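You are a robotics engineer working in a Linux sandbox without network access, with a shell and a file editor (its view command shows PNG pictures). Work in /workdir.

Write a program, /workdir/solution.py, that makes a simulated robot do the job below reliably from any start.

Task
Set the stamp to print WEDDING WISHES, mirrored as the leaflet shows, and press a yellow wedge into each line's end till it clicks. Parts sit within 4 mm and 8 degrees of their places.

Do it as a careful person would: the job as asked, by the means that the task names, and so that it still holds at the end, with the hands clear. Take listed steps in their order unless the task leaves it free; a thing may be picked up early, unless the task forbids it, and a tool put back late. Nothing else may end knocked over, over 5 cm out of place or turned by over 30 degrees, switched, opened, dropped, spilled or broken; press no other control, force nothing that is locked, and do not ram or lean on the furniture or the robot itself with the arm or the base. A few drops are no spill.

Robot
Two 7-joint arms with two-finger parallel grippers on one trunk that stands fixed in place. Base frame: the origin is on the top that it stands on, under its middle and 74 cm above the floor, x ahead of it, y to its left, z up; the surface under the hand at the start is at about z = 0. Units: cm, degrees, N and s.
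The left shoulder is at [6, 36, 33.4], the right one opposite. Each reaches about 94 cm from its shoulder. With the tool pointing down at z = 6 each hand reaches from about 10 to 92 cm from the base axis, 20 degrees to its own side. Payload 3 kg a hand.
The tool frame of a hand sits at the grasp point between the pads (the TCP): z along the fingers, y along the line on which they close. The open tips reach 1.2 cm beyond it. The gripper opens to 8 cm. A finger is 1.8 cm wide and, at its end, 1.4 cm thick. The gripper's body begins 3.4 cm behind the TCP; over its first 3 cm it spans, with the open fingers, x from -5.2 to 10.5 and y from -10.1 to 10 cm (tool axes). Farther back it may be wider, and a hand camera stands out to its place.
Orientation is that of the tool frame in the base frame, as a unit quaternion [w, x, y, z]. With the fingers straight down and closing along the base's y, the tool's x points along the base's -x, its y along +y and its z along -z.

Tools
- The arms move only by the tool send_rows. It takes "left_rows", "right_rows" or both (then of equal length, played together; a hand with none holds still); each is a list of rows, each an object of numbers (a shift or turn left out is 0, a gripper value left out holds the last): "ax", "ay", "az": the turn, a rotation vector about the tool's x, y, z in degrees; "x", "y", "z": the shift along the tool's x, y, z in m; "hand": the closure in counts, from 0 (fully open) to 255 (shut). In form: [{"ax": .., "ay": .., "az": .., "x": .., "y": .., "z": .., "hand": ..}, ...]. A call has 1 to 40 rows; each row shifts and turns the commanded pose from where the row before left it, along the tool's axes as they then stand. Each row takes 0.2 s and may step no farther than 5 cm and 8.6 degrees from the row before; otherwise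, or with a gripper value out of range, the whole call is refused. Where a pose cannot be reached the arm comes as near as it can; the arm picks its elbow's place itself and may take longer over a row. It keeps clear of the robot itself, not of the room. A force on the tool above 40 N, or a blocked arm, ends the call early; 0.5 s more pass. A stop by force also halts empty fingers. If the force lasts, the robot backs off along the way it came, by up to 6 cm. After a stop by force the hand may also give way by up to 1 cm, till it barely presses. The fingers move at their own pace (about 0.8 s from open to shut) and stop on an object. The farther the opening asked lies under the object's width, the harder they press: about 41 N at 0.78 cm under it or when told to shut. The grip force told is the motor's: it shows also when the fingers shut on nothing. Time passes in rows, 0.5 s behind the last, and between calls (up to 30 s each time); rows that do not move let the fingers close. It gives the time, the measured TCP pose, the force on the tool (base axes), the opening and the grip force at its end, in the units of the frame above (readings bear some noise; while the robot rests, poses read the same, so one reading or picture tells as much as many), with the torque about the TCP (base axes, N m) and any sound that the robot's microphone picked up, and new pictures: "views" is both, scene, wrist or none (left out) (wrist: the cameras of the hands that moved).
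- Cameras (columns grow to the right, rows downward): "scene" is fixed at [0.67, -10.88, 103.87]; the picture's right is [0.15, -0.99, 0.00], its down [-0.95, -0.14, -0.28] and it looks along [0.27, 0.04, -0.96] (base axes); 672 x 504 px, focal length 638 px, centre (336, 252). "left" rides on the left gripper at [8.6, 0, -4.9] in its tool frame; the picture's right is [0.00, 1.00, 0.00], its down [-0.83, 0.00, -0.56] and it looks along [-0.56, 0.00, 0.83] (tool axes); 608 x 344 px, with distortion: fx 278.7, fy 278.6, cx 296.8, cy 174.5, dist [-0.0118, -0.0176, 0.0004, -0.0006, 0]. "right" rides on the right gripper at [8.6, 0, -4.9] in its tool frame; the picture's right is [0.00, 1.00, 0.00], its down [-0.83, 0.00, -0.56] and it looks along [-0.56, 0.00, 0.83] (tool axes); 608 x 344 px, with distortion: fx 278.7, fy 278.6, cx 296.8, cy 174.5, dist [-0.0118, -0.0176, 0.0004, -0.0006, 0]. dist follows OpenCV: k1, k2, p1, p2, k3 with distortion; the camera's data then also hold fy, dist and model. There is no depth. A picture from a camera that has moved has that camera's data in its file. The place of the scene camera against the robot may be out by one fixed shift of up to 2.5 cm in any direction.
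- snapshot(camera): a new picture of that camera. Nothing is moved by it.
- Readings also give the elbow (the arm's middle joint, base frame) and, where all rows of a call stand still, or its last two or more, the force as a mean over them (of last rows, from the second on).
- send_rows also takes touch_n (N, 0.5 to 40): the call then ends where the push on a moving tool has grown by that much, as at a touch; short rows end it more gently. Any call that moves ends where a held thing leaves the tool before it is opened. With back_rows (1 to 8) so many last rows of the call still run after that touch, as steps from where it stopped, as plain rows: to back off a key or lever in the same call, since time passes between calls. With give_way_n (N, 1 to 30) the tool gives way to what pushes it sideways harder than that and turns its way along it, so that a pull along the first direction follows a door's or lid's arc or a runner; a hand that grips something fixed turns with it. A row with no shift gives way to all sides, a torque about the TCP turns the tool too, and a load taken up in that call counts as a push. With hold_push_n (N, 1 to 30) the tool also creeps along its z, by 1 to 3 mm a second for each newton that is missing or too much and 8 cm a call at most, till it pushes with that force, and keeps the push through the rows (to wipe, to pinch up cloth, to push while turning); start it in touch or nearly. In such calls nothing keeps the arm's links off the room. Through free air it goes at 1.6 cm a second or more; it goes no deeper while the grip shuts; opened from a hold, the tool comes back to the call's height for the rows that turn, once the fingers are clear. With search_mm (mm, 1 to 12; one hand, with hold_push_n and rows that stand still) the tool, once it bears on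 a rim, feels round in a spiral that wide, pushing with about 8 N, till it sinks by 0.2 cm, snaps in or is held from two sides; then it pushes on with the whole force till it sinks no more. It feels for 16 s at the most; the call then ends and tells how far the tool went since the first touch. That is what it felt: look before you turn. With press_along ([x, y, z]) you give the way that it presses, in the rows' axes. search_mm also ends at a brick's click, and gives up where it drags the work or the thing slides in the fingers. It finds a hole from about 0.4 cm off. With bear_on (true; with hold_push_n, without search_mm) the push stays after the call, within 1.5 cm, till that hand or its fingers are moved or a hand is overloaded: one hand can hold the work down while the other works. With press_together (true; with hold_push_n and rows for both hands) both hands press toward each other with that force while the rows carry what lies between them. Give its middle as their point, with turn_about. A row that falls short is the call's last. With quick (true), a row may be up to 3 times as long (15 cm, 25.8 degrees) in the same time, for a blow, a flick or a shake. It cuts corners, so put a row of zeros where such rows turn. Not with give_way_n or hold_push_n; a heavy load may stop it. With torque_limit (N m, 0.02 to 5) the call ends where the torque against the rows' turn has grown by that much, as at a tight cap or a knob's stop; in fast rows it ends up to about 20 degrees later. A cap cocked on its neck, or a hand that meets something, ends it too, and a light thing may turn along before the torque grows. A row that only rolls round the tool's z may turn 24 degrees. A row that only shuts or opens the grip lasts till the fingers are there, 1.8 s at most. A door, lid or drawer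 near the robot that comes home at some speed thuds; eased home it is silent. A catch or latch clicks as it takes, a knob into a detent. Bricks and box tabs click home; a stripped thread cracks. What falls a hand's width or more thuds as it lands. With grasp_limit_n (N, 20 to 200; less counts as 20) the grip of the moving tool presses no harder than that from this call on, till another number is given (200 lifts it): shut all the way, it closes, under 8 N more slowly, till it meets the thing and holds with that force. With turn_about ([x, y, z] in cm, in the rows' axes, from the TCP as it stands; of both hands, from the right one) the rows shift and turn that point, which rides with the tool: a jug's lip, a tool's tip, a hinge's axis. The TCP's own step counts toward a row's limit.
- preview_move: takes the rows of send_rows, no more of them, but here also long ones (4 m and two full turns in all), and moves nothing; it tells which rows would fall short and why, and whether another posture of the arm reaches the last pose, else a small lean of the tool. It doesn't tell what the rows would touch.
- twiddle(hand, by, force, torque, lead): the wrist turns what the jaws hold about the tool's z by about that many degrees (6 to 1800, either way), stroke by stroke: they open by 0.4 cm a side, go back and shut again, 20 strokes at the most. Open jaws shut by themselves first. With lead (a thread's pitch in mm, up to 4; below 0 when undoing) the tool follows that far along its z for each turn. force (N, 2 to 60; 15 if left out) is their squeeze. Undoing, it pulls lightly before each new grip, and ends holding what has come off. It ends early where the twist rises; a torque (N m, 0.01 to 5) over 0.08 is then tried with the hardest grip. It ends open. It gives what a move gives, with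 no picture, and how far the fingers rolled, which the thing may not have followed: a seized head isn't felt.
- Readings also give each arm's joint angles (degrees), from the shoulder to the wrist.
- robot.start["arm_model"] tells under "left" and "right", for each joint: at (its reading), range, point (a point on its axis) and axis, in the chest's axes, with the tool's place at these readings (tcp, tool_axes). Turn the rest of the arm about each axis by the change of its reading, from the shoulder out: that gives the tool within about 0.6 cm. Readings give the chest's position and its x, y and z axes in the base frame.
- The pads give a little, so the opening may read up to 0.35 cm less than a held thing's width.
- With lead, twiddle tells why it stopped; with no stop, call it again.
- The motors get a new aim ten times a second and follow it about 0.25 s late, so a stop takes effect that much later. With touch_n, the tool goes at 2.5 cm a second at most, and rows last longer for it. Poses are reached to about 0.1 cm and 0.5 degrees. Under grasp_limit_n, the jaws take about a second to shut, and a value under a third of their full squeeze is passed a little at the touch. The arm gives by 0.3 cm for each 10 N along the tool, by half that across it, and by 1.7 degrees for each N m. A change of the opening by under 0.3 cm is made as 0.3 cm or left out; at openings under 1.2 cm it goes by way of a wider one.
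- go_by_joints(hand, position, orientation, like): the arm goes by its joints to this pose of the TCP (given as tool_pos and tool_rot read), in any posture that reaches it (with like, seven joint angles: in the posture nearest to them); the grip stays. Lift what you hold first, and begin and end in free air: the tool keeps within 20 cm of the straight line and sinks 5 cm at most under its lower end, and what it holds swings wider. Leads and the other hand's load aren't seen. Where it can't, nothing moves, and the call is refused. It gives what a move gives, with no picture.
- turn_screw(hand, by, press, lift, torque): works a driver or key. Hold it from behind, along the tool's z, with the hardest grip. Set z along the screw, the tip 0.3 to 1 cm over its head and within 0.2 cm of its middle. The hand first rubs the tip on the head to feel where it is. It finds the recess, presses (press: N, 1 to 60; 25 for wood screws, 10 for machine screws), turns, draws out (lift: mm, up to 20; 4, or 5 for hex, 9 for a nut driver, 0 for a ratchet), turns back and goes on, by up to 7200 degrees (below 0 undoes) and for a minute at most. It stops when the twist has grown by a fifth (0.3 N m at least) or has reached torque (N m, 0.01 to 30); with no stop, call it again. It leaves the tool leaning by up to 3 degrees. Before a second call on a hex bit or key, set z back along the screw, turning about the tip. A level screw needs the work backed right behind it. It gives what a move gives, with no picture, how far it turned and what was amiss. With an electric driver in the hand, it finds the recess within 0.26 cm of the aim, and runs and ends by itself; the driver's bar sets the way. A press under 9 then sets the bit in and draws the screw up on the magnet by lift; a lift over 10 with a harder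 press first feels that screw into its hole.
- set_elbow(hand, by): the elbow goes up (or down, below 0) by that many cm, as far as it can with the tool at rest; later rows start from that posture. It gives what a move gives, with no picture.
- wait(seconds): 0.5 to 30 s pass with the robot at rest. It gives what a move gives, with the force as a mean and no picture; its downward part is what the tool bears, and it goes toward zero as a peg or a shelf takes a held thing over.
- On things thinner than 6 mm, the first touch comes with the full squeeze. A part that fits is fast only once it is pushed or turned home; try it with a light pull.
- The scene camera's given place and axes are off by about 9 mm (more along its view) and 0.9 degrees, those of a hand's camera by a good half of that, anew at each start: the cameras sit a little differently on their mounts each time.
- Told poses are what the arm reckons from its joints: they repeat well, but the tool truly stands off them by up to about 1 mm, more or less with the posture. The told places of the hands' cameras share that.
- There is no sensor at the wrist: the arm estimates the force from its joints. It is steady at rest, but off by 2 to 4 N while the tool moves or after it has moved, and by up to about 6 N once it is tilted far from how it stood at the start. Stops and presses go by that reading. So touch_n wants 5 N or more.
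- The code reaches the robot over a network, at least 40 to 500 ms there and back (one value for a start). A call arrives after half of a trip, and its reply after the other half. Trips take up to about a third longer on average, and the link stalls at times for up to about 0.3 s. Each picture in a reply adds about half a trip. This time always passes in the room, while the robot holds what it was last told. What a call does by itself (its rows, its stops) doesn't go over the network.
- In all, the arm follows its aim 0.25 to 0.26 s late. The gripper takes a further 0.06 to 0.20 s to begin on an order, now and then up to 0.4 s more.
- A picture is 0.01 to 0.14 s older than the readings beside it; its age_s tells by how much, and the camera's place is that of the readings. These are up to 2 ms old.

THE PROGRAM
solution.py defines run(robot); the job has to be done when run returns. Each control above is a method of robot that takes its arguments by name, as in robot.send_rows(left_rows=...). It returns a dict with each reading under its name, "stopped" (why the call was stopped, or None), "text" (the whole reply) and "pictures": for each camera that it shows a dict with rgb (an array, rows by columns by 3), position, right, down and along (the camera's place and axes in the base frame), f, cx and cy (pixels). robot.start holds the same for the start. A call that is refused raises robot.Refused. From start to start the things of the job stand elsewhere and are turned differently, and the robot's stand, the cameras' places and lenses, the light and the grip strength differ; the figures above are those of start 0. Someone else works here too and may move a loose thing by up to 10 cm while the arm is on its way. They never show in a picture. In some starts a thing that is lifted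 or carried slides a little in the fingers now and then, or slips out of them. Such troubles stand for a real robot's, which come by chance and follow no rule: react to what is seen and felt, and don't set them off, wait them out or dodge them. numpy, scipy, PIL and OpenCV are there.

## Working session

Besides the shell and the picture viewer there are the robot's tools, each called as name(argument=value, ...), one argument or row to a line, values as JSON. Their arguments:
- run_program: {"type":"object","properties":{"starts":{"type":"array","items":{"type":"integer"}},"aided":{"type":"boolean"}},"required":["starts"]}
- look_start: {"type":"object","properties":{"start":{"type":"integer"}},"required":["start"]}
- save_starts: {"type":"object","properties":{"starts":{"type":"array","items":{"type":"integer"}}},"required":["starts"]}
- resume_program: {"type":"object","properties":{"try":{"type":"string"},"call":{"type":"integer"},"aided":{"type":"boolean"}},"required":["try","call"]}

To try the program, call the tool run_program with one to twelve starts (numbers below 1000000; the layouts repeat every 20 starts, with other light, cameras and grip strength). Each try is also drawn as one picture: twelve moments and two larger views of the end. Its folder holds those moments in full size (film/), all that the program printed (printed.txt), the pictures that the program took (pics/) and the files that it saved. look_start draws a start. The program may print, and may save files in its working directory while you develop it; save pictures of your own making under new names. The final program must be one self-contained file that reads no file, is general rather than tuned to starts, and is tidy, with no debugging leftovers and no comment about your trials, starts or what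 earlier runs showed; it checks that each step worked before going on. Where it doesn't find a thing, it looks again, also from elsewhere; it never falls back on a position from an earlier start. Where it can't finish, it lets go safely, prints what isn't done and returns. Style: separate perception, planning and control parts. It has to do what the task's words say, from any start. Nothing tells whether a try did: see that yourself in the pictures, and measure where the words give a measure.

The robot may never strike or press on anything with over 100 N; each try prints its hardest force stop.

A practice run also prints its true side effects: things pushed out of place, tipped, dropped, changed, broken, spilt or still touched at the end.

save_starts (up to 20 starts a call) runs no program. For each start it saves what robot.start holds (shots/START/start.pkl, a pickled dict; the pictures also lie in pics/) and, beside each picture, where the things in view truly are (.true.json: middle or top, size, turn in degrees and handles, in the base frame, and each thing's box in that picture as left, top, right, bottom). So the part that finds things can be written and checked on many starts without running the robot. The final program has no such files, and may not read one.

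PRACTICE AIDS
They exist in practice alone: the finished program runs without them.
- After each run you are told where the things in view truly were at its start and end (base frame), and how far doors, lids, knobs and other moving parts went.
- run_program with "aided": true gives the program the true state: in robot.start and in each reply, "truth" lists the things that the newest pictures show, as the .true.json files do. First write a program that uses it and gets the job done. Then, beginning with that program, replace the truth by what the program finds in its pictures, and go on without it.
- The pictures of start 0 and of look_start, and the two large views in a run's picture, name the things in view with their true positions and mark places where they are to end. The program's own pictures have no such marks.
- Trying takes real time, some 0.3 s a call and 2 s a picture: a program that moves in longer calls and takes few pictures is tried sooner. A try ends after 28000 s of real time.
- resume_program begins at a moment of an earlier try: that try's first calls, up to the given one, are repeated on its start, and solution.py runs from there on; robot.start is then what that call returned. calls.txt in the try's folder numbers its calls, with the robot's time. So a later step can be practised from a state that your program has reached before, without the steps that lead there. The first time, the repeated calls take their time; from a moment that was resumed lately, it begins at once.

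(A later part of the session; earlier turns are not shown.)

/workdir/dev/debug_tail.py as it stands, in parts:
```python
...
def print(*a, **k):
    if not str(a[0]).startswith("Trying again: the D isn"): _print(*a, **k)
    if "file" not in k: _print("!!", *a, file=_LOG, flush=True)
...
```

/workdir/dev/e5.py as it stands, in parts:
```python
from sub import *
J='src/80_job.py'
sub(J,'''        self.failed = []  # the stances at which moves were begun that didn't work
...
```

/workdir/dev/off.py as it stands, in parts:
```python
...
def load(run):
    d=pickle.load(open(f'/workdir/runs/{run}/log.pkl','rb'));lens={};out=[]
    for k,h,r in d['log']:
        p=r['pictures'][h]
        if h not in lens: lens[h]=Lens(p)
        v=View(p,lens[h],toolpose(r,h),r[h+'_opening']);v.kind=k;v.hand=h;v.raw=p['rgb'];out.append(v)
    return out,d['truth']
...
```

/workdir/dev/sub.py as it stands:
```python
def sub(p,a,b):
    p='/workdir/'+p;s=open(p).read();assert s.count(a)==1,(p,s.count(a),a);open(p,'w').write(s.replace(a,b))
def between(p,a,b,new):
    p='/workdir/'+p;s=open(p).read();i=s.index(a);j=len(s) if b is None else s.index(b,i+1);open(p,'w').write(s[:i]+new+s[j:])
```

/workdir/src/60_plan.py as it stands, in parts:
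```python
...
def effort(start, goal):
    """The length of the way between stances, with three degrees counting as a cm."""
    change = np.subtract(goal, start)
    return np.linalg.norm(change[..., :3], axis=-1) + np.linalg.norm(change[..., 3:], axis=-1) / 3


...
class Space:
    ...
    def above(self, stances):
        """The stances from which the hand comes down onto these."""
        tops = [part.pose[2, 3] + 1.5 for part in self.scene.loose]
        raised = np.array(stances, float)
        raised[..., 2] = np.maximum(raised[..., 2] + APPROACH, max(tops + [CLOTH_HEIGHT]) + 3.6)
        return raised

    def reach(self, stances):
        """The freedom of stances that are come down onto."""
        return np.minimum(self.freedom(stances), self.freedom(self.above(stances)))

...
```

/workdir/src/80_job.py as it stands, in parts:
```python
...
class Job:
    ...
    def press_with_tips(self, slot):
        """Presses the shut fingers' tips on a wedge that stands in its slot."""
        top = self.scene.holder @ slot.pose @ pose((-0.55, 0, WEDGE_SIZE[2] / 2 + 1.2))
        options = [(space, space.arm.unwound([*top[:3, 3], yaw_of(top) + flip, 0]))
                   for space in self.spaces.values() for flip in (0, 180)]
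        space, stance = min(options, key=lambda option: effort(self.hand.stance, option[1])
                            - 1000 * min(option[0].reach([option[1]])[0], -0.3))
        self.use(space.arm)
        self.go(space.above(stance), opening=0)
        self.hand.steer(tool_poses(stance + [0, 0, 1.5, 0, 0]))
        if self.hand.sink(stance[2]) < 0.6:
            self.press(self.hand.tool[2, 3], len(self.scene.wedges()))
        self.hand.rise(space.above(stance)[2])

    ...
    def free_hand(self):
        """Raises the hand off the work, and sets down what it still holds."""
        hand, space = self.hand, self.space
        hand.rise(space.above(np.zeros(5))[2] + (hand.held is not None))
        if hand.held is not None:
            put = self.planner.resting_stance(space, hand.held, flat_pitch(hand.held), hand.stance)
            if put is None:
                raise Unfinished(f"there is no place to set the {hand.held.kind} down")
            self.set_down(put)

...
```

```bash
cd /workdir/dev; python3 - <<'E'
from sub import *
J='src/80_job.py'
sub(J,'''        space, stance = min(options, key=lambda option: effort(self.hand.stance, option[1])
                            - 1000 * min(option[0].reach([option[1]])[0], -0.3))
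''','''        space, stance = min(options, key=lambda option: (option[0].reach([option[1]])[0] < -1,
                                                         effort(self.hand.stance, option[1])))
''')
sub(J,'space.above(np.zeros(5))[2] + (hand.held is not None))','space.above(np.zeros(5))[2] + 1)')
E
cd ..; grep -n "^> \|  = \|^!!\|DROP" runs/020_start230/log.txt | sed 's/\[[0-9.]*s\]//; s/, /,/g' | cut -c1-150 | head -22; python3 - <<'E'
import pickle,glob,numpy as np
for f in sorted(glob.glob('/workdir/runs/0[12][0-9]_*/views.pkl')):
    d=pickle.load(open(f,'rb'));last=None
    for n,v in enumerate(d['views']):
        H=[t for t in (v['truth'] or []) if t['name']=='type holder']
        if H:
            c=np.array(H[0]['centre'])
            if last is not None and np.linalg.norm(c-last[0])>1.5: print(f[14:27],'views',last[1],n,last[0],c,'tool',last[2],v['told'][:3,3].round(0))
            last=(c,n,v['told'][:3,3].round(0))
E
```

```text
40:  = find_holder (view0,view1,view2,view3,view4,view5,view6,view7) [37.12,-3.32,-0.0] yaw 44.4 lean 0.0 
41:> calibrate 
60:  = calibrate (view8,view9,view10,view11,view12) None 
61:> find_holder_again  0.50
66:  = find_holder (view13) [27.71,-5.37,-0.0] yaw 42.5 lean 0.0 
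82:  = calibrate (view14,view15,view16,view17,view18) [27.95,-5.08,0.0] yaw 42.9 lean 0.0 
87:> calibrate 
106:  = calibrate (view19,view20,view21,view22,view23) [28.04,-5.11,0.0] yaw 42.7 lean 0.0 
107:  = merge_sightings (W[36.65,-49.84,1.1] turn[0.0,0.0,27.3] s0.98,D[36.06,-41.56,1.5] turn[0.0,0.0,-89.8] s0.97,S[29.06,-41.54,1.5] turn[0.0,0.0,9
108:  = choose  right W[36.63,-49.87,1.1] turn[0.0,0.0,28.7] s0.98 [36.63,-49.87,2.91,28.73,15.0] > [37.0,-9.0,2.91,30.0,15.0] seats=False 
109:> take  right W[36.63,-49.87,1.1] turn[0.0,0.0,28.7] s0.98 [36.63,-49.87,2.91,28.73,15.0] > [37.0,-9.0,2.91,30.0,15.0] seats=False
117:  = locate_loose view24 W[36.66,-49.83,1.1] turn[0.0,0.0,28.1] s0.99 
122:> set_down  [37.0,-9.0,2.91,30.0,15.0]
133:  = choose  left W[36.9,-9.0,1.1] turn[-0.0,0.0,30.1] s0.00 [36.68,-9.13,2.47,-149.93,0.0] > [30.97,0.38,4.27,-137.33,0.0] seats=True 
134:> take  left W[36.9,-9.0,1.1] turn[-0.0,0.0,30.1] s0.00 [36.68,-9.13,2.47,-149.93,0.0] > [30.97,0.38,4.27,-137.33,0.0] seats=True
141:  = locate_loose view25 W[36.83,-9.01,1.1] turn[0.0,0.0,30.0] s0.98 
146:> seat  W[6.12,2.06,2.9] turn[0.0,0.0,0.0] s0.00
150:  = track_holder  True 
151:  = locate_held view26 W[0.21,-0.03,1.4] turn[-180.0,0.0,-0.0] s0.98 
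152:> insert  W[6.12,2.06,2.9] turn[0.0,0.0,0.0] s0.00 0.70
163:  = track_holder  True 
164:  = locate_seated view27 W[6.09,2.1,2.91] turn[-0.1,0.4,-0.3] s0.98 
019_start224/ views 9 10 [29.1 -7.   1.4] [38.5 -7.4  1.4] tool [28. -8. 14.] [30. -8. 10.]
020_start230/ views 9 10 [37.1 -3.1  1.4] [28.  -5.1  1.4] tool [36. -4. 14.] [37. -4. 10.]
```

```bash
cd /workdir && bash dev/build.sh && wc -l solution.py && cat dev/build.sh && cat dev/debug_tail.py && cat src/80_job*.py
```

```text
2104 solution.py
2104 solution.py
#!/bin/bash
cd /workdir && cat src/[0-9]*.py > solution.py && { [ "$1" = final ] || cat dev/debug_tail.py >> solution.py; } && python3 -c "import ast;ast.parse(open('/workdir/solution.py').read())" && wc -l solution.py


# ---- DEV ONLY ----
import pickle, time, traceback, functools
_LOG = open("log.txt", "w"); _VIEWS = []; _ST = {}
def _log(*a): print(*a, file=_LOG, flush=True)
_print = print
def _f(x):
    if isinstance(x, Part): return f"{x.kind}{np.round(x.pose[:3,3],2).tolist()} turn{np.round(turn_of(x.pose),1).tolist()} s{x.score:.2f}"
    if isinstance(x, np.ndarray): return str(np.round(x[:3, 3], 2).tolist()) + f" yaw {yaw_of(x):.1f} lean {lean_of(x):.1f}" if x.shape == (4, 4) else str(np.round(x, 2).tolist())
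    if isinstance(x, (float, np.floating)): return f"{x:.2f}"
    if isinstance(x, (list, tuple)): return "(" + ", ".join(map(_f, x)) + ")"
    if isinstance(x, Hand): return x.name
    if isinstance(x, View): return f"view{getattr(x, 'n', '')}"
    if isinstance(x, Move): return f"{x.space.arm.name} {_f(x.part)} {_f(x.take)} > {_f(x.put)} seats={x.seats}"
    if isinstance(x, (Job, Scene)): return ""
    return str(x)
class _Robot:
    def __init__(s, r): s.r = r; s.start = r.start; s.Refused = r.Refused; s.n = 0
    def __getattr__(s, name):
        def call(**k):
            out = getattr(s.r, name)(**k); s.n += 1
            if out.get("truth"): _ST["truth"] = out["truth"]
            if name == "send_rows":
                h = "left" if "left_rows" in k else "right"; hand = [x for x in _ST["job"].hands.values() if x.name == h][0]
                w, x, y, z = out[h + "_tool_rot"]; st = hand.arm.stance_of(pose(out[h + "_tool_pos"], Rotation.from_quat([x, y, z, w]).as_rotvec(degrees=True)))
                de = np.linalg.norm(hand.arm.posture(st)[0] - out[h + "_elbow"])
                _log(f"      #{s.n} t{out['time']} {h[0]} {len(k[h+'_rows'])}r {_f(st)} o{out[h+'_opening']} F{out[h+'_wrist_force']} j{np.round(out[h+'_joint angles']).astype(int).tolist()} de{de:.0f}", out.get("heard") or "", out["stopped"] or "", "SHORT " + str([l for l in out["text"].split("\n") if "reach" in l]) if "reach" in out["text"] else "")
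            elif name == "go_by_joints": _log(f"      #{s.n} joints", np.round(out[k["hand"]+'_joint angles']).astype(int).tolist(), out["stopped"] or "")
            elif name != "preview_move" or "short" in out["text"]: _log(f"      #{s.n}", name, out["text"][:300])
            return out
        return call
def _trace(owner, name, enter=False):
    fn = owner[name] if isinstance(owner, dict) else owner.__dict__.get(name)
    if fn is None: return
    static = isinstance(fn, staticmethod); fn = fn.__func__ if static else fn
    @functools.wraps(fn)
    def wrapped(*a, **k):
        if enter: _log(">", name, *[_f(x) for x in a[:4]])
        t = time.process_time(); out = fn(*a, **k)
        if out is not None or not enter: _log("  =", name, _f(a[0]) if isinstance(a[0], (View, list)) else "", _f(out), f"[{time.process_time()-t:.1f}s]")
        return out
    if isinstance(owner, dict): owner[name] = wrapped
    else: setattr(owner, name, staticmethod(wrapped) if static else wrapped)
_view = Hand.view
def _v(self):
    v = _view(self); v.n = len(_VIEWS); job = _ST["job"]; sc = job.scene
    pic = dict(self.reply["pictures"][self.name]); pic["rgb"] = cv2.imencode(".png", pic["rgb"])[1]
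    pk = lambda p: None if p is None else (p.kind, p.pose.copy(), p.score)
    _VIEWS.append(dict(hand=self.name, pic=pic, told=self.told, opening=self.opening, held=pk(self.held), corr=self.lens.correction.copy(), floor=self.lens.floor,
        holder=sc.holder, leaflet=sc.leaflet.frame, loose=[pk(p) for p in sc.loose], seated={SLOTS.index(k): pk(p) for k, p in sc.seated.items()}, truth=self.reply.get("truth"), call=self.robot.n))
    _log(f"    view{v.n} {self.name} held", _f(self.held))
    return v
Hand.view = _v
for _n in ("take", "seat", "set_down", "insert", "press", "calibrate", "search", "find_holder_again", "inspect", "examine_spots", "examine", "press_with_tips"): _trace(Job, _n, True)
for _n in ("choose", "track_holder"): _trace(Job, _n)
for _n in ("locate_loose", "locate_held", "locate_seated", "calibrate", "find_holder", "merge_sightings", "identify_stray"):
    if _n in globals(): _trace(globals(), _n)
_init = Job.__init__
def _i(self, robot): _ST["job"] = self; _init(self, robot)
Job.__init__ = _i
_run = run
def print(*a, **k):
    if not str(a[0]).startswith("Trying again: the D isn"): _print(*a, **k)
    if "file" not in k: _print("!!", *a, file=_LOG, flush=True)
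def run(robot):
    t = time.time()
    try: _run(_Robot(robot))
    except Exception: print(traceback.format_exc()[-1500:])
    sc = _ST["job"].scene
    pickle.dump(dict(views=_VIEWS, truth=robot.start.get("truth"), levels=(sc.levels * 10).round().astype(np.uint8), heights=(sc.heights * 10).round().astype(np.uint8)), open("views.pkl", "wb"))
    print(f"seated {len(sc.seated)} views {len(_VIEWS)} real {time.time()-t:.0f}s")
SURVEY_PLACES = ((41, 43), (27, 43), (27, 20), (40, 20))  # for the left hand; mirrored for the right
CALIBRATION_VIEWS = ((0, 0, 24), (70, 30, 19), (0, 34, 15), (-70, 30, 19), (-140, 25, 19))  # yaw, slant, distance
SEARCH_PLACES = ((38, 5), (22, 5), (22, 25), (38, 25), (42, 45), (24, 47))
EXAMINING_VIEWS = ((0, 0, 17), (-90, 42, 14), (0, 42, 14), (90, 42, 14), (180, 42, 14),  # the first five to be had
                   (-70, -28, 20), (70, -28, 20), (0, -28, 20), (-50, 25, 20), (50, 25, 20))
HOVER = 0.3  # a part is lined up with the groove this far above its rim
GROOVE_DEPTH = HOLDER_SIZE[2] - GROOVE_FLOOR
RETRY_OFFSETS = ((0, 0), (0, 0.07), (0, -0.07), (0.08, 0), (0.08, 0.14), (0.08, -0.14), (-0.12, 0),
                 (-0.12, 0.08), (-0.12, -0.08), (0.18, 0.04), (0.18, -0.04))  # along the line, and aside
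RELEASE_OPENING = 2.7
FIRM_PUSH, PRESS_LIMIT = 21, 28
MOVES_PER_SLOT = 20


class Unfinished(Exception):
    """The job can't go on."""


class Job:
    def __init__(self, robot):
        self.scene = Scene()
        left, right = Arm("left"), Arm("right")
        self.hands = {arm: Hand(robot, arm) for arm in (right, left)}
        self.spaces = {arm: Space(self.scene, arm, other, other.park) for arm, other in ((right, left), (left, right))}
        self.planner = Planner(self.scene, list(self.spaces.values()))
        self.hand = self.hands[left]  # the one that is at work; the other is parked

    # ---- Getting about ----

    @property
    def space(self):
        return self.spaces[self.hand.arm]

    def leave_start(self):
        """Draws both hands out from between the leaflet and the shelf, and parks one of them."""
        for hand in self.hands.values():
            x, y, z, yaw, pitch = hand.stance
            if x > 39:
                hand.travel([(back, y, min(z, 28), yaw, pitch) for back in (max(x - 4, 39), 39)])
        for self.hand, first in itertools.permutations(self.hands.values()):
            route = Space(self.scene, first.arm, self.hand.arm, self.hand.stance).route(first.stance, first.arm.park)
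            if route:
                return first.travel(route, opening=0)
        raise Unfinished("the arms are in each other's way")

    def go(self, stance, opening=None):
        route = self.space.route(self.hand.stance, stance)
        if route is None:
            raise Trouble(f"the {self.hand.name} hand has no free way")
        self.hand.travel(route, opening)

    def use(self, arm):
        """Puts this arm to work, after parking the other."""
        if arm is not self.hand.arm:
            self.go(self.hand.arm.park)
            self.hand = self.hands[arm]

    def look(self, target, yaw, slant, distance, leeway=60):
        """A list with a view of the target, taken about as asked; empty where none can be had."""
        stance = self.space.vantage(np.array(target, float), yaw, slant, distance, leeway)
        route = None if stance is None else self.space.route(self.hand.stance, stance)
        if route is None or not self.hand.can_travel(route):
            return []
        self.hand.travel(route, opening=0 if self.hand.held is None else None)
        return [self.hand.view()]

    # ---- Learning the scene ----

    def explore(self):
        """Finds the leaflet and the holder, calibrates both cameras on it, and finds the parts."""
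        views = []
        for slant, distance in ((0, 30), (15, 25), (30, 34)):
            for arm in (self.hand.arm, self.space.other):
                self.use(arm)
                views += [view for x, y in SURVEY_PLACES for view in self.look((x, y * arm.side, 0), 0, slant, distance)]
            leaflet = find_leaflet(views)
            self.scene.leaflet = leaflet or self.scene.leaflet
            self.scene.holder = find_holder(views, self.scene.leaflet)
            if leaflet and self.scene.holder is not None:
                break
        if self.scene.holder is None:
            raise Unfinished("the holder can't be found")
        for arm in (self.hand.arm, self.space.other):
            self.use(arm)
            self.calibrate()
        self.scene.map_table(views)
        self.scene.loose = merge_sightings([part for view in views for part in upright_parts(view, self.scene)])

    def calibrate(self):
        arm = self.hand.arm
        for turn in (0, 0, 25, -25, 50):
            top = transform(self.scene.holder, HOLDER_SIZE * UP)
            views = [view for yaw, slant, distance in CALIBRATION_VIEWS
                     for view in self.look(top, arm.azimuth(top) + yaw * arm.side + turn, slant, distance)]
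            holder = calibrate(views, self.scene.holder) if len(views) >= 4 else None
            if holder is not None:
                self.scene.holder, self.hand.aim = holder, shifted(self.hand.aim, -self.hand.lens.floor * UP)
                return
            self.find_holder_again(0.5)
        raise Unfinished(f"the {arm.name} camera can't be calibrated")

    def track_holder(self, view):
        """Measures the holder anew in a close view. Gives whether it is about where it was."""
        holder, share = fit_holder([view], self.scene.holder, self.scene.seated.values(), 0.03, 0.3, (8, 5, 3, 2.5))
        if share < 0.65 or gap(holder, self.scene.holder) > 0.7:
            return False
        self.scene.holder = flat_pose(holder[:3, 3] * [1, 1, 0], yaw_of(holder))
        return True

    def find_holder_again(self, slack=0.1):
        """Looks for the holder from above, round where it was."""
        views, place = [], self.scene.holder[:3, 3]
        for shift in ((3, 0, 0), (-6, 0, 0), (10, 0, 0), (0, 12, 0), (0, -12, 0)):
            views += self.look(place + shift, 0, 0, 28)
            holder = find_holder(views, self.scene.leaflet, self.scene.seated.values(), slack) if views else None
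            if holder is not None:
                self.scene.holder = holder
                return
        raise Unfinished("the holder can't be found")

    def inspect(self):
        """Looks down on the holder, and measures anew where it and the seated parts are.
        Gives the view, and the slots whose parts it doesn't show."""
        for slant in (0, 12, -12):
            top = transform(self.scene.holder, HOLDER_SIZE * UP)
            if top[1] * self.hand.arm.side < -12:
                self.use(self.space.other)
            for view in self.look(top, self.hand.arm.azimuth(top), slant, 26):
                if self.track_holder(view):
                    found = {slot: locate_seated(view, slot, self.scene.holder) for slot in self.scene.seated}
                    self.scene.seated.update({slot: part for slot, part in found.items() if part})
                    return view, [slot for slot, part in found.items() if not part]
            self.find_holder_again()
        raise Trouble("the holder doesn't show well")

    def notice(self, view):
        """Adds the upright letters that a view shows, where they aren't known yet. Wedges are left
        out, since it takes views from all round to tell which way up one of them stands."""
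        for part in upright_parts(view, self.scene):
            known = any(other.kind == part.kind and other.upright and gap(other.pose, part.pose) < 1
                        for other in self.scene.loose)
            if not known and part.kind != WEDGE:
                self.scene.add(part)

    def search(self):
        """Looks for the missing parts: round the hand first, then all over the table, twice."""
        arm, here = self.hand.arm, self.hand.stance[:3] * [1, 1, 0]
        near = [(arm, here + shift) for shift in ((2, 0, 0), (-7, 0, 0), (9, 0, 0))]
        everywhere = [(arm, np.array((x, y * arm.side, 0.0))) for arm in (arm, self.space.other) for x, y in SEARCH_PLACES]
        for places, slant, least in ((near, 0, 0.11), (everywhere, 0, 0.11), (near + everywhere, 22, 0.05)):
            views = []
            for arm, place in places:
                self.use(arm)
                for view in self.look(place, arm.azimuth(place), slant, 24):
                    self.notice(view)
                    views.append(view)
                if not self.scene.missing():
                    return
            view, hidden = self.inspect()
            if hidden:
                self.examine(view, transform(self.scene.holder, np.mean([slot.pose[:3, 3] for slot in hidden], 0) + 2 * UP),
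                             self.scene.missing()[0])
            for wedge in (False, True):
                self.examine_spots(views + [view], wedge, least, len(places))
            if not self.scene.missing():
                return
        raise Unfinished(f"can't find: {', '.join(self.scene.missing())}")

    def examine_spots(self, views, wedge, least, most):
        """Examines the likeliest spots that the views show, while blocks (or wedges) are missing."""
        def wanted():
            return [kind for kind in self.scene.missing() if (kind == WEDGE) == wedge]

        spots = [(contrast, view, spot) for view in (views if wanted() else [])
                 for contrast, spot in stray_spots(view, self.scene, wedge) if contrast > least]
        seen = []
        for _, view, spot in sorted(spots, key=lambda option: -option[0]):
            if wanted() and len(seen) < most and all(np.linalg.norm(spot - other) > 1.2 for other in seen):
                seen.append(spot)
                self.examine(view, view.toward(spot, self.scene.height_at(spot) + 1), wanted()[0])

    def examine(self, view, spot, kind):
        """Looks from all round at a spot that a view showed, and adds the part that lies there."""
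        if spot[1] * self.hand.arm.side < -12:
            self.use(self.space.other)
        closer = (close for yaw, slant, distance in EXAMINING_VIEWS
                  for close in self.look(spot, self.hand.arm.azimuth(spot) + yaw, slant, distance, 30))
        views = [view, *itertools.islice(closer, 5)]
        part = identify_stray(views, kind, spot, self.scene) if len(views) > 2 else None
        if part is not None:
            self.scene.loose.append(part)

    # ---- Moving one part ----

    def choose(self, slot, failed, daring):
        """The best move for this slot that has a free way. Each failure at a move's stance is a
        doubt, and so is the robot's own warning; more doubts than daring put a move last."""
        options = []
        for move in itertools.islice(self.planner.moves(slot), 12):
            hand, space = self.hands[move.space.arm], move.space
            over_take, over_put = space.above(move.take), space.above(move.put)
            there, on = space.route(hand.stance, over_take), space.route(over_take, over_put)
            if there and on:
                self.use(hand.arm)
                doubts = sum(effort(move.take, take) < 0.5 for take in failed)
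                doubts += not hand.can_travel([*there, move.take, over_take, *on, move.put])
                options.append((doubts, move))
                if doubts <= daring:
                    break
        if not options:
            raise Unfinished(f"neither hand can bring the {slot.kind} to its place")
        return min(options, key=lambda option: option[0])[1]

    def take(self, move):
        """Looks at the part from close by, grips it as planned and lifts it."""
        hand, space, part = self.hand, self.space, move.part
        grip, opening = inverse(tool_poses(move.take)) @ part.pose, space.opening_for(move.take, part)
        least = min(space.spare(move.take, part, [part]), 0) - 0.15
        self.go(space.above(move.take), opening)
        view = hand.view()
        found = locate_loose(view, part, self.scene)
        if found is None:
            self.scene.loose.remove(part)
        else:
            part.pose = found.pose
        self.notice(view)
        if part not in self.scene.loose:
            raise Trouble(f"the {part.kind} isn't where it was")
        take = hand.arm.stance_of(part.pose @ inverse(grip))
        if space.spare(take, part, [part]) < least or space.reach(take)[0] < -0.4:
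            raise Trouble(f"the {part.kind} can't be taken as planned")
        hand.steer(tool_poses([*take[:2], take[2] + 2.6, *take[3:]]))
        self.scene.loose.remove(part)  # should the grip fail, the part is looked for anew
        if hand.sink(take[2]) > 0.35:
            raise Trouble(f"the fingers met something over the {part.kind}")
        hand.grip()
        if abs(hand.opening + 0.1 - width_of(move.held)) > (0.25 if part.upright else 0.55):
            hand.release(opening)
            raise Trouble(f"the fingers didn't close on the {part.kind}")
        off = (inverse(hand.tool) @ part.pose - grip)[:3, 3] * [1, 0, 1]
        hand.held = move.held.carried_by(pose(off))
        hand.rise(space.above(take)[2])

    def set_down(self, put):
        """Lowers the held part onto the table at this stance, and lets it go. A part that
        topples from there counts as missing, till it has been seen again."""
        hand, over = self.hand, self.space.above(put)
        self.go(over)
        hand.steer(tool_poses([*put[:2], put[2] + 1.5, *put[3:]]))
        hand.sink(put[2] - 0.05)
        part = hand.held.carried_by(hand.tool)
        if tilt_of(part.pose) < 6:
            self.scene.add(Part(part.kind, settled(part.pose, part.size, self.scene.level_at(put[:3]))))
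        hand.release(max(width_of(hand.held), hand.opening) + FINGER_PLAY)
        hand.rise(over[2])

    def tool_for(self, slot, back=0.0, aside=0.0):
        """The tool's pose with the held part in its slot, or so far back along the line and aside."""
        return self.scene.holder @ slot.pose @ pose((-back, aside, 0)) @ inverse(self.hand.held.pose)

    def seat(self, slot):
        """Puts the held part into its slot, lets it go and checks that it sits there."""
        hand, lead = self.hand, self.planner.lead(slot)
        self.come_over(slot, lead)
        self.insert(slot, lead)
        if slot.kind == WEDGE:
            self.press(self.tool_for(slot)[2, 3], len(self.scene.wedges()) + 1)
        else:
            target = self.tool_for(slot, -self.planner.overrun(slot))
            hand.steer(shifted(target, UP * max(hand.tool[2, 3] + hand.push / 20 - target[2, 3], 0.15)), 0.25)
        hand.release(RELEASE_OPENING)
        hand.rise(self.space.above(hand.stance)[2])
        view = hand.view()
        self.scene.seated[slot] = slot
        self.track_holder(view)
        del self.scene.seated[slot]
        seated = locate_seated(view, slot, self.scene.holder)
        if seated is None:
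            raise Trouble(f"the {slot.kind} isn't in its place")
        self.scene.seated[slot] = seated
        if slot.kind == WEDGE:
            self.press_with_tips(slot)
            if not self.lock():
                del self.scene.seated[slot]
                raise Trouble("the wedge doesn't click")

    def come_over(self, slot, lead):
        """Brings the held part over the groove, and measures there the holder and the part."""
        for _ in range(3):
            put = self.hand.arm.stance_of(self.tool_for(slot, lead))
            if self.space.reach(put)[0] < -1.0:
                raise Trouble(f"the place of the {slot.kind} is out of this hand's reach")
            self.go(self.space.above(put))
            view = self.hand.view()
            if self.track_holder(view):
                held = locate_held(view, self.hand.held)
                if held is None:
                    raise Trouble(f"the {slot.kind} has shifted in the fingers")
                self.hand.held = held
                return
            self.find_holder_again()
        raise Trouble("the holder doesn't show well")

    def insert(self, slot, lead):
        """Lowers the held part into the groove, trying a little aside where it meets the rim.
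        A block goes in behind its place; a wedge moves up to its place first."""
        hand, wedge = self.hand, slot.kind == WEDGE
        target, hover = self.tool_for(slot, lead), GROOVE_DEPTH + HOVER
        hand.steer(shifted(target, (BLOCK_SIZE[2] + 0.8) * UP))
        if hand.sink(target[2, 3] + hover) > 0.25:
            raise Trouble(f"the {slot.kind} met something over the groove")
        for forward, aside in RETRY_OFFSETS:
            for dither in (0, 0, 0.04, -0.04, 0.07):
                target = self.tool_for(slot, (0 if wedge else lead) - forward + dither, aside)
                hand.steer(shifted(target, hover * UP), 0.3)
                off = inverse(target) @ hand.tool
                if abs(off[1, 3]) < 0.035 and abs(yaw_of(off)) < 0.7 and abs(off[0, 3]) < (0.08 if wedge else 0.15):
                    break
            if hand.sink(target[2, 3] + 0.15) < 0.4:
                return
            hand.rise(target[2, 3] + hover)
        raise Trouble(f"the {slot.kind} doesn't go into the groove")

    @property
    def locked(self):
        """How many wedges have clicked home."""
        return sum(hand.clicks for hand in self.hands.values())

    def press(self, height, wanted):
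        """Pushes down in small steps from this height on, till so many wedges have clicked and the
        push is firm. Then it eases off to a light push, lest the fingers lift what they let go."""
        hand = self.hand
        for depth in np.arange(0.2, 2.1, 0.2):
            enough = FIRM_PUSH if self.locked >= wanted else PRESS_LIMIT
            hand.glide(shifted(hand.aim, UP * (height - depth - hand.aim[2, 3])), 0.2)
            if hand.push > enough:
                break
        hand.rise(hand.tool[2, 3] - 0.2)

    def press_with_tips(self, slot):
        """Presses the shut fingers' tips on a wedge that stands in its slot."""
        top = self.scene.holder @ slot.pose @ pose((-0.55, 0, WEDGE_SIZE[2] / 2 + 1.2))
        options = [(space, space.arm.unwound([*top[:3, 3], yaw_of(top) + flip, 0]))
                   for space in self.spaces.values() for flip in (0, 180)]
        space, stance = min(options, key=lambda option: (option[0].reach([option[1]])[0] < -1,
                                                         effort(self.hand.stance, option[1])))
        self.use(space.arm)
        self.go(space.above(stance), opening=0)
        self.hand.steer(tool_poses(stance + [0, 0, 1.5, 0, 0]))
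        if self.hand.sink(stance[2]) < 0.6:
            self.press(self.hand.tool[2, 3], len(self.scene.wedges()))
        self.hand.rise(space.above(stance)[2])

    def lock(self):
        """Presses on the seated wedges while one of them hasn't clicked, or has popped up again.
        Gives whether all of them are locked."""
        wedges = self.scene.wedges()
        for slot in wedges[::-1] * 2:
            if self.locked < len(wedges):
                self.press_with_tips(slot)
        return self.locked >= len(wedges)

    # ---- The whole job ----

    def free_hand(self):
        """Raises the hand off the work, and sets down what it still holds."""
        hand, space = self.hand, self.space
        hand.rise(space.above(np.zeros(5))[2] + 1)
        if hand.held is not None:
            put = self.planner.resting_stance(space, hand.held, flat_pitch(hand.held), hand.stance)
            if put is None:
                raise Unfinished(f"there is no place to set the {hand.held.kind} down")
            self.set_down(put)

    def fill(self, slot):
        """Moves parts till the right one sits in this slot."""
        failed = []
        for count in range(MOVES_PER_SLOT):
            move = None
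            try:
                self.free_hand()
                if slot in self.scene.seated:
                    return
                if self.scene.missing():
                    self.search()
                move = self.choose(slot, failed, count // 5)
                self.use(move.space.arm)
                self.take(move)
                if move.seats:
                    return self.seat(slot)
                self.set_down(move.put)
            except Trouble as trouble:
                print(f"Trying again: {trouble}")
                failed += [move.take] if move else []
        raise Unfinished(f"the {slot.kind} couldn't be seated")

    def withdraw(self):
        """Leaves both hands empty and parked."""
        for _ in range(3):
            try:
                self.free_hand()
                return self.go(self.hand.arm.park)
            except (Trouble, Unfinished) as trouble:
                print(f"While withdrawing: {trouble}")

    def run(self):
        hidden = []
        try:
            self.leave_start()
            self.explore()
            for slot in SLOTS:
                self.fill(slot)
            _, hidden = self.inspect()
            self.lock()
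        except (Trouble, Unfinished) as reason:
            print(f"Stopping: {reason}")
        self.withdraw()
        undone = [slot.kind for slot in SLOTS if slot not in self.scene.seated or slot in hidden]
        if undone or self.locked < len(LINES):
            print(f"Not done. Not seen in place: {', '.join(undone) or 'nothing'}. Lines locked: {self.locked}.")
        else:
            print("The stamp is set and locked.")


def run(robot):
    Job(robot).run()
```

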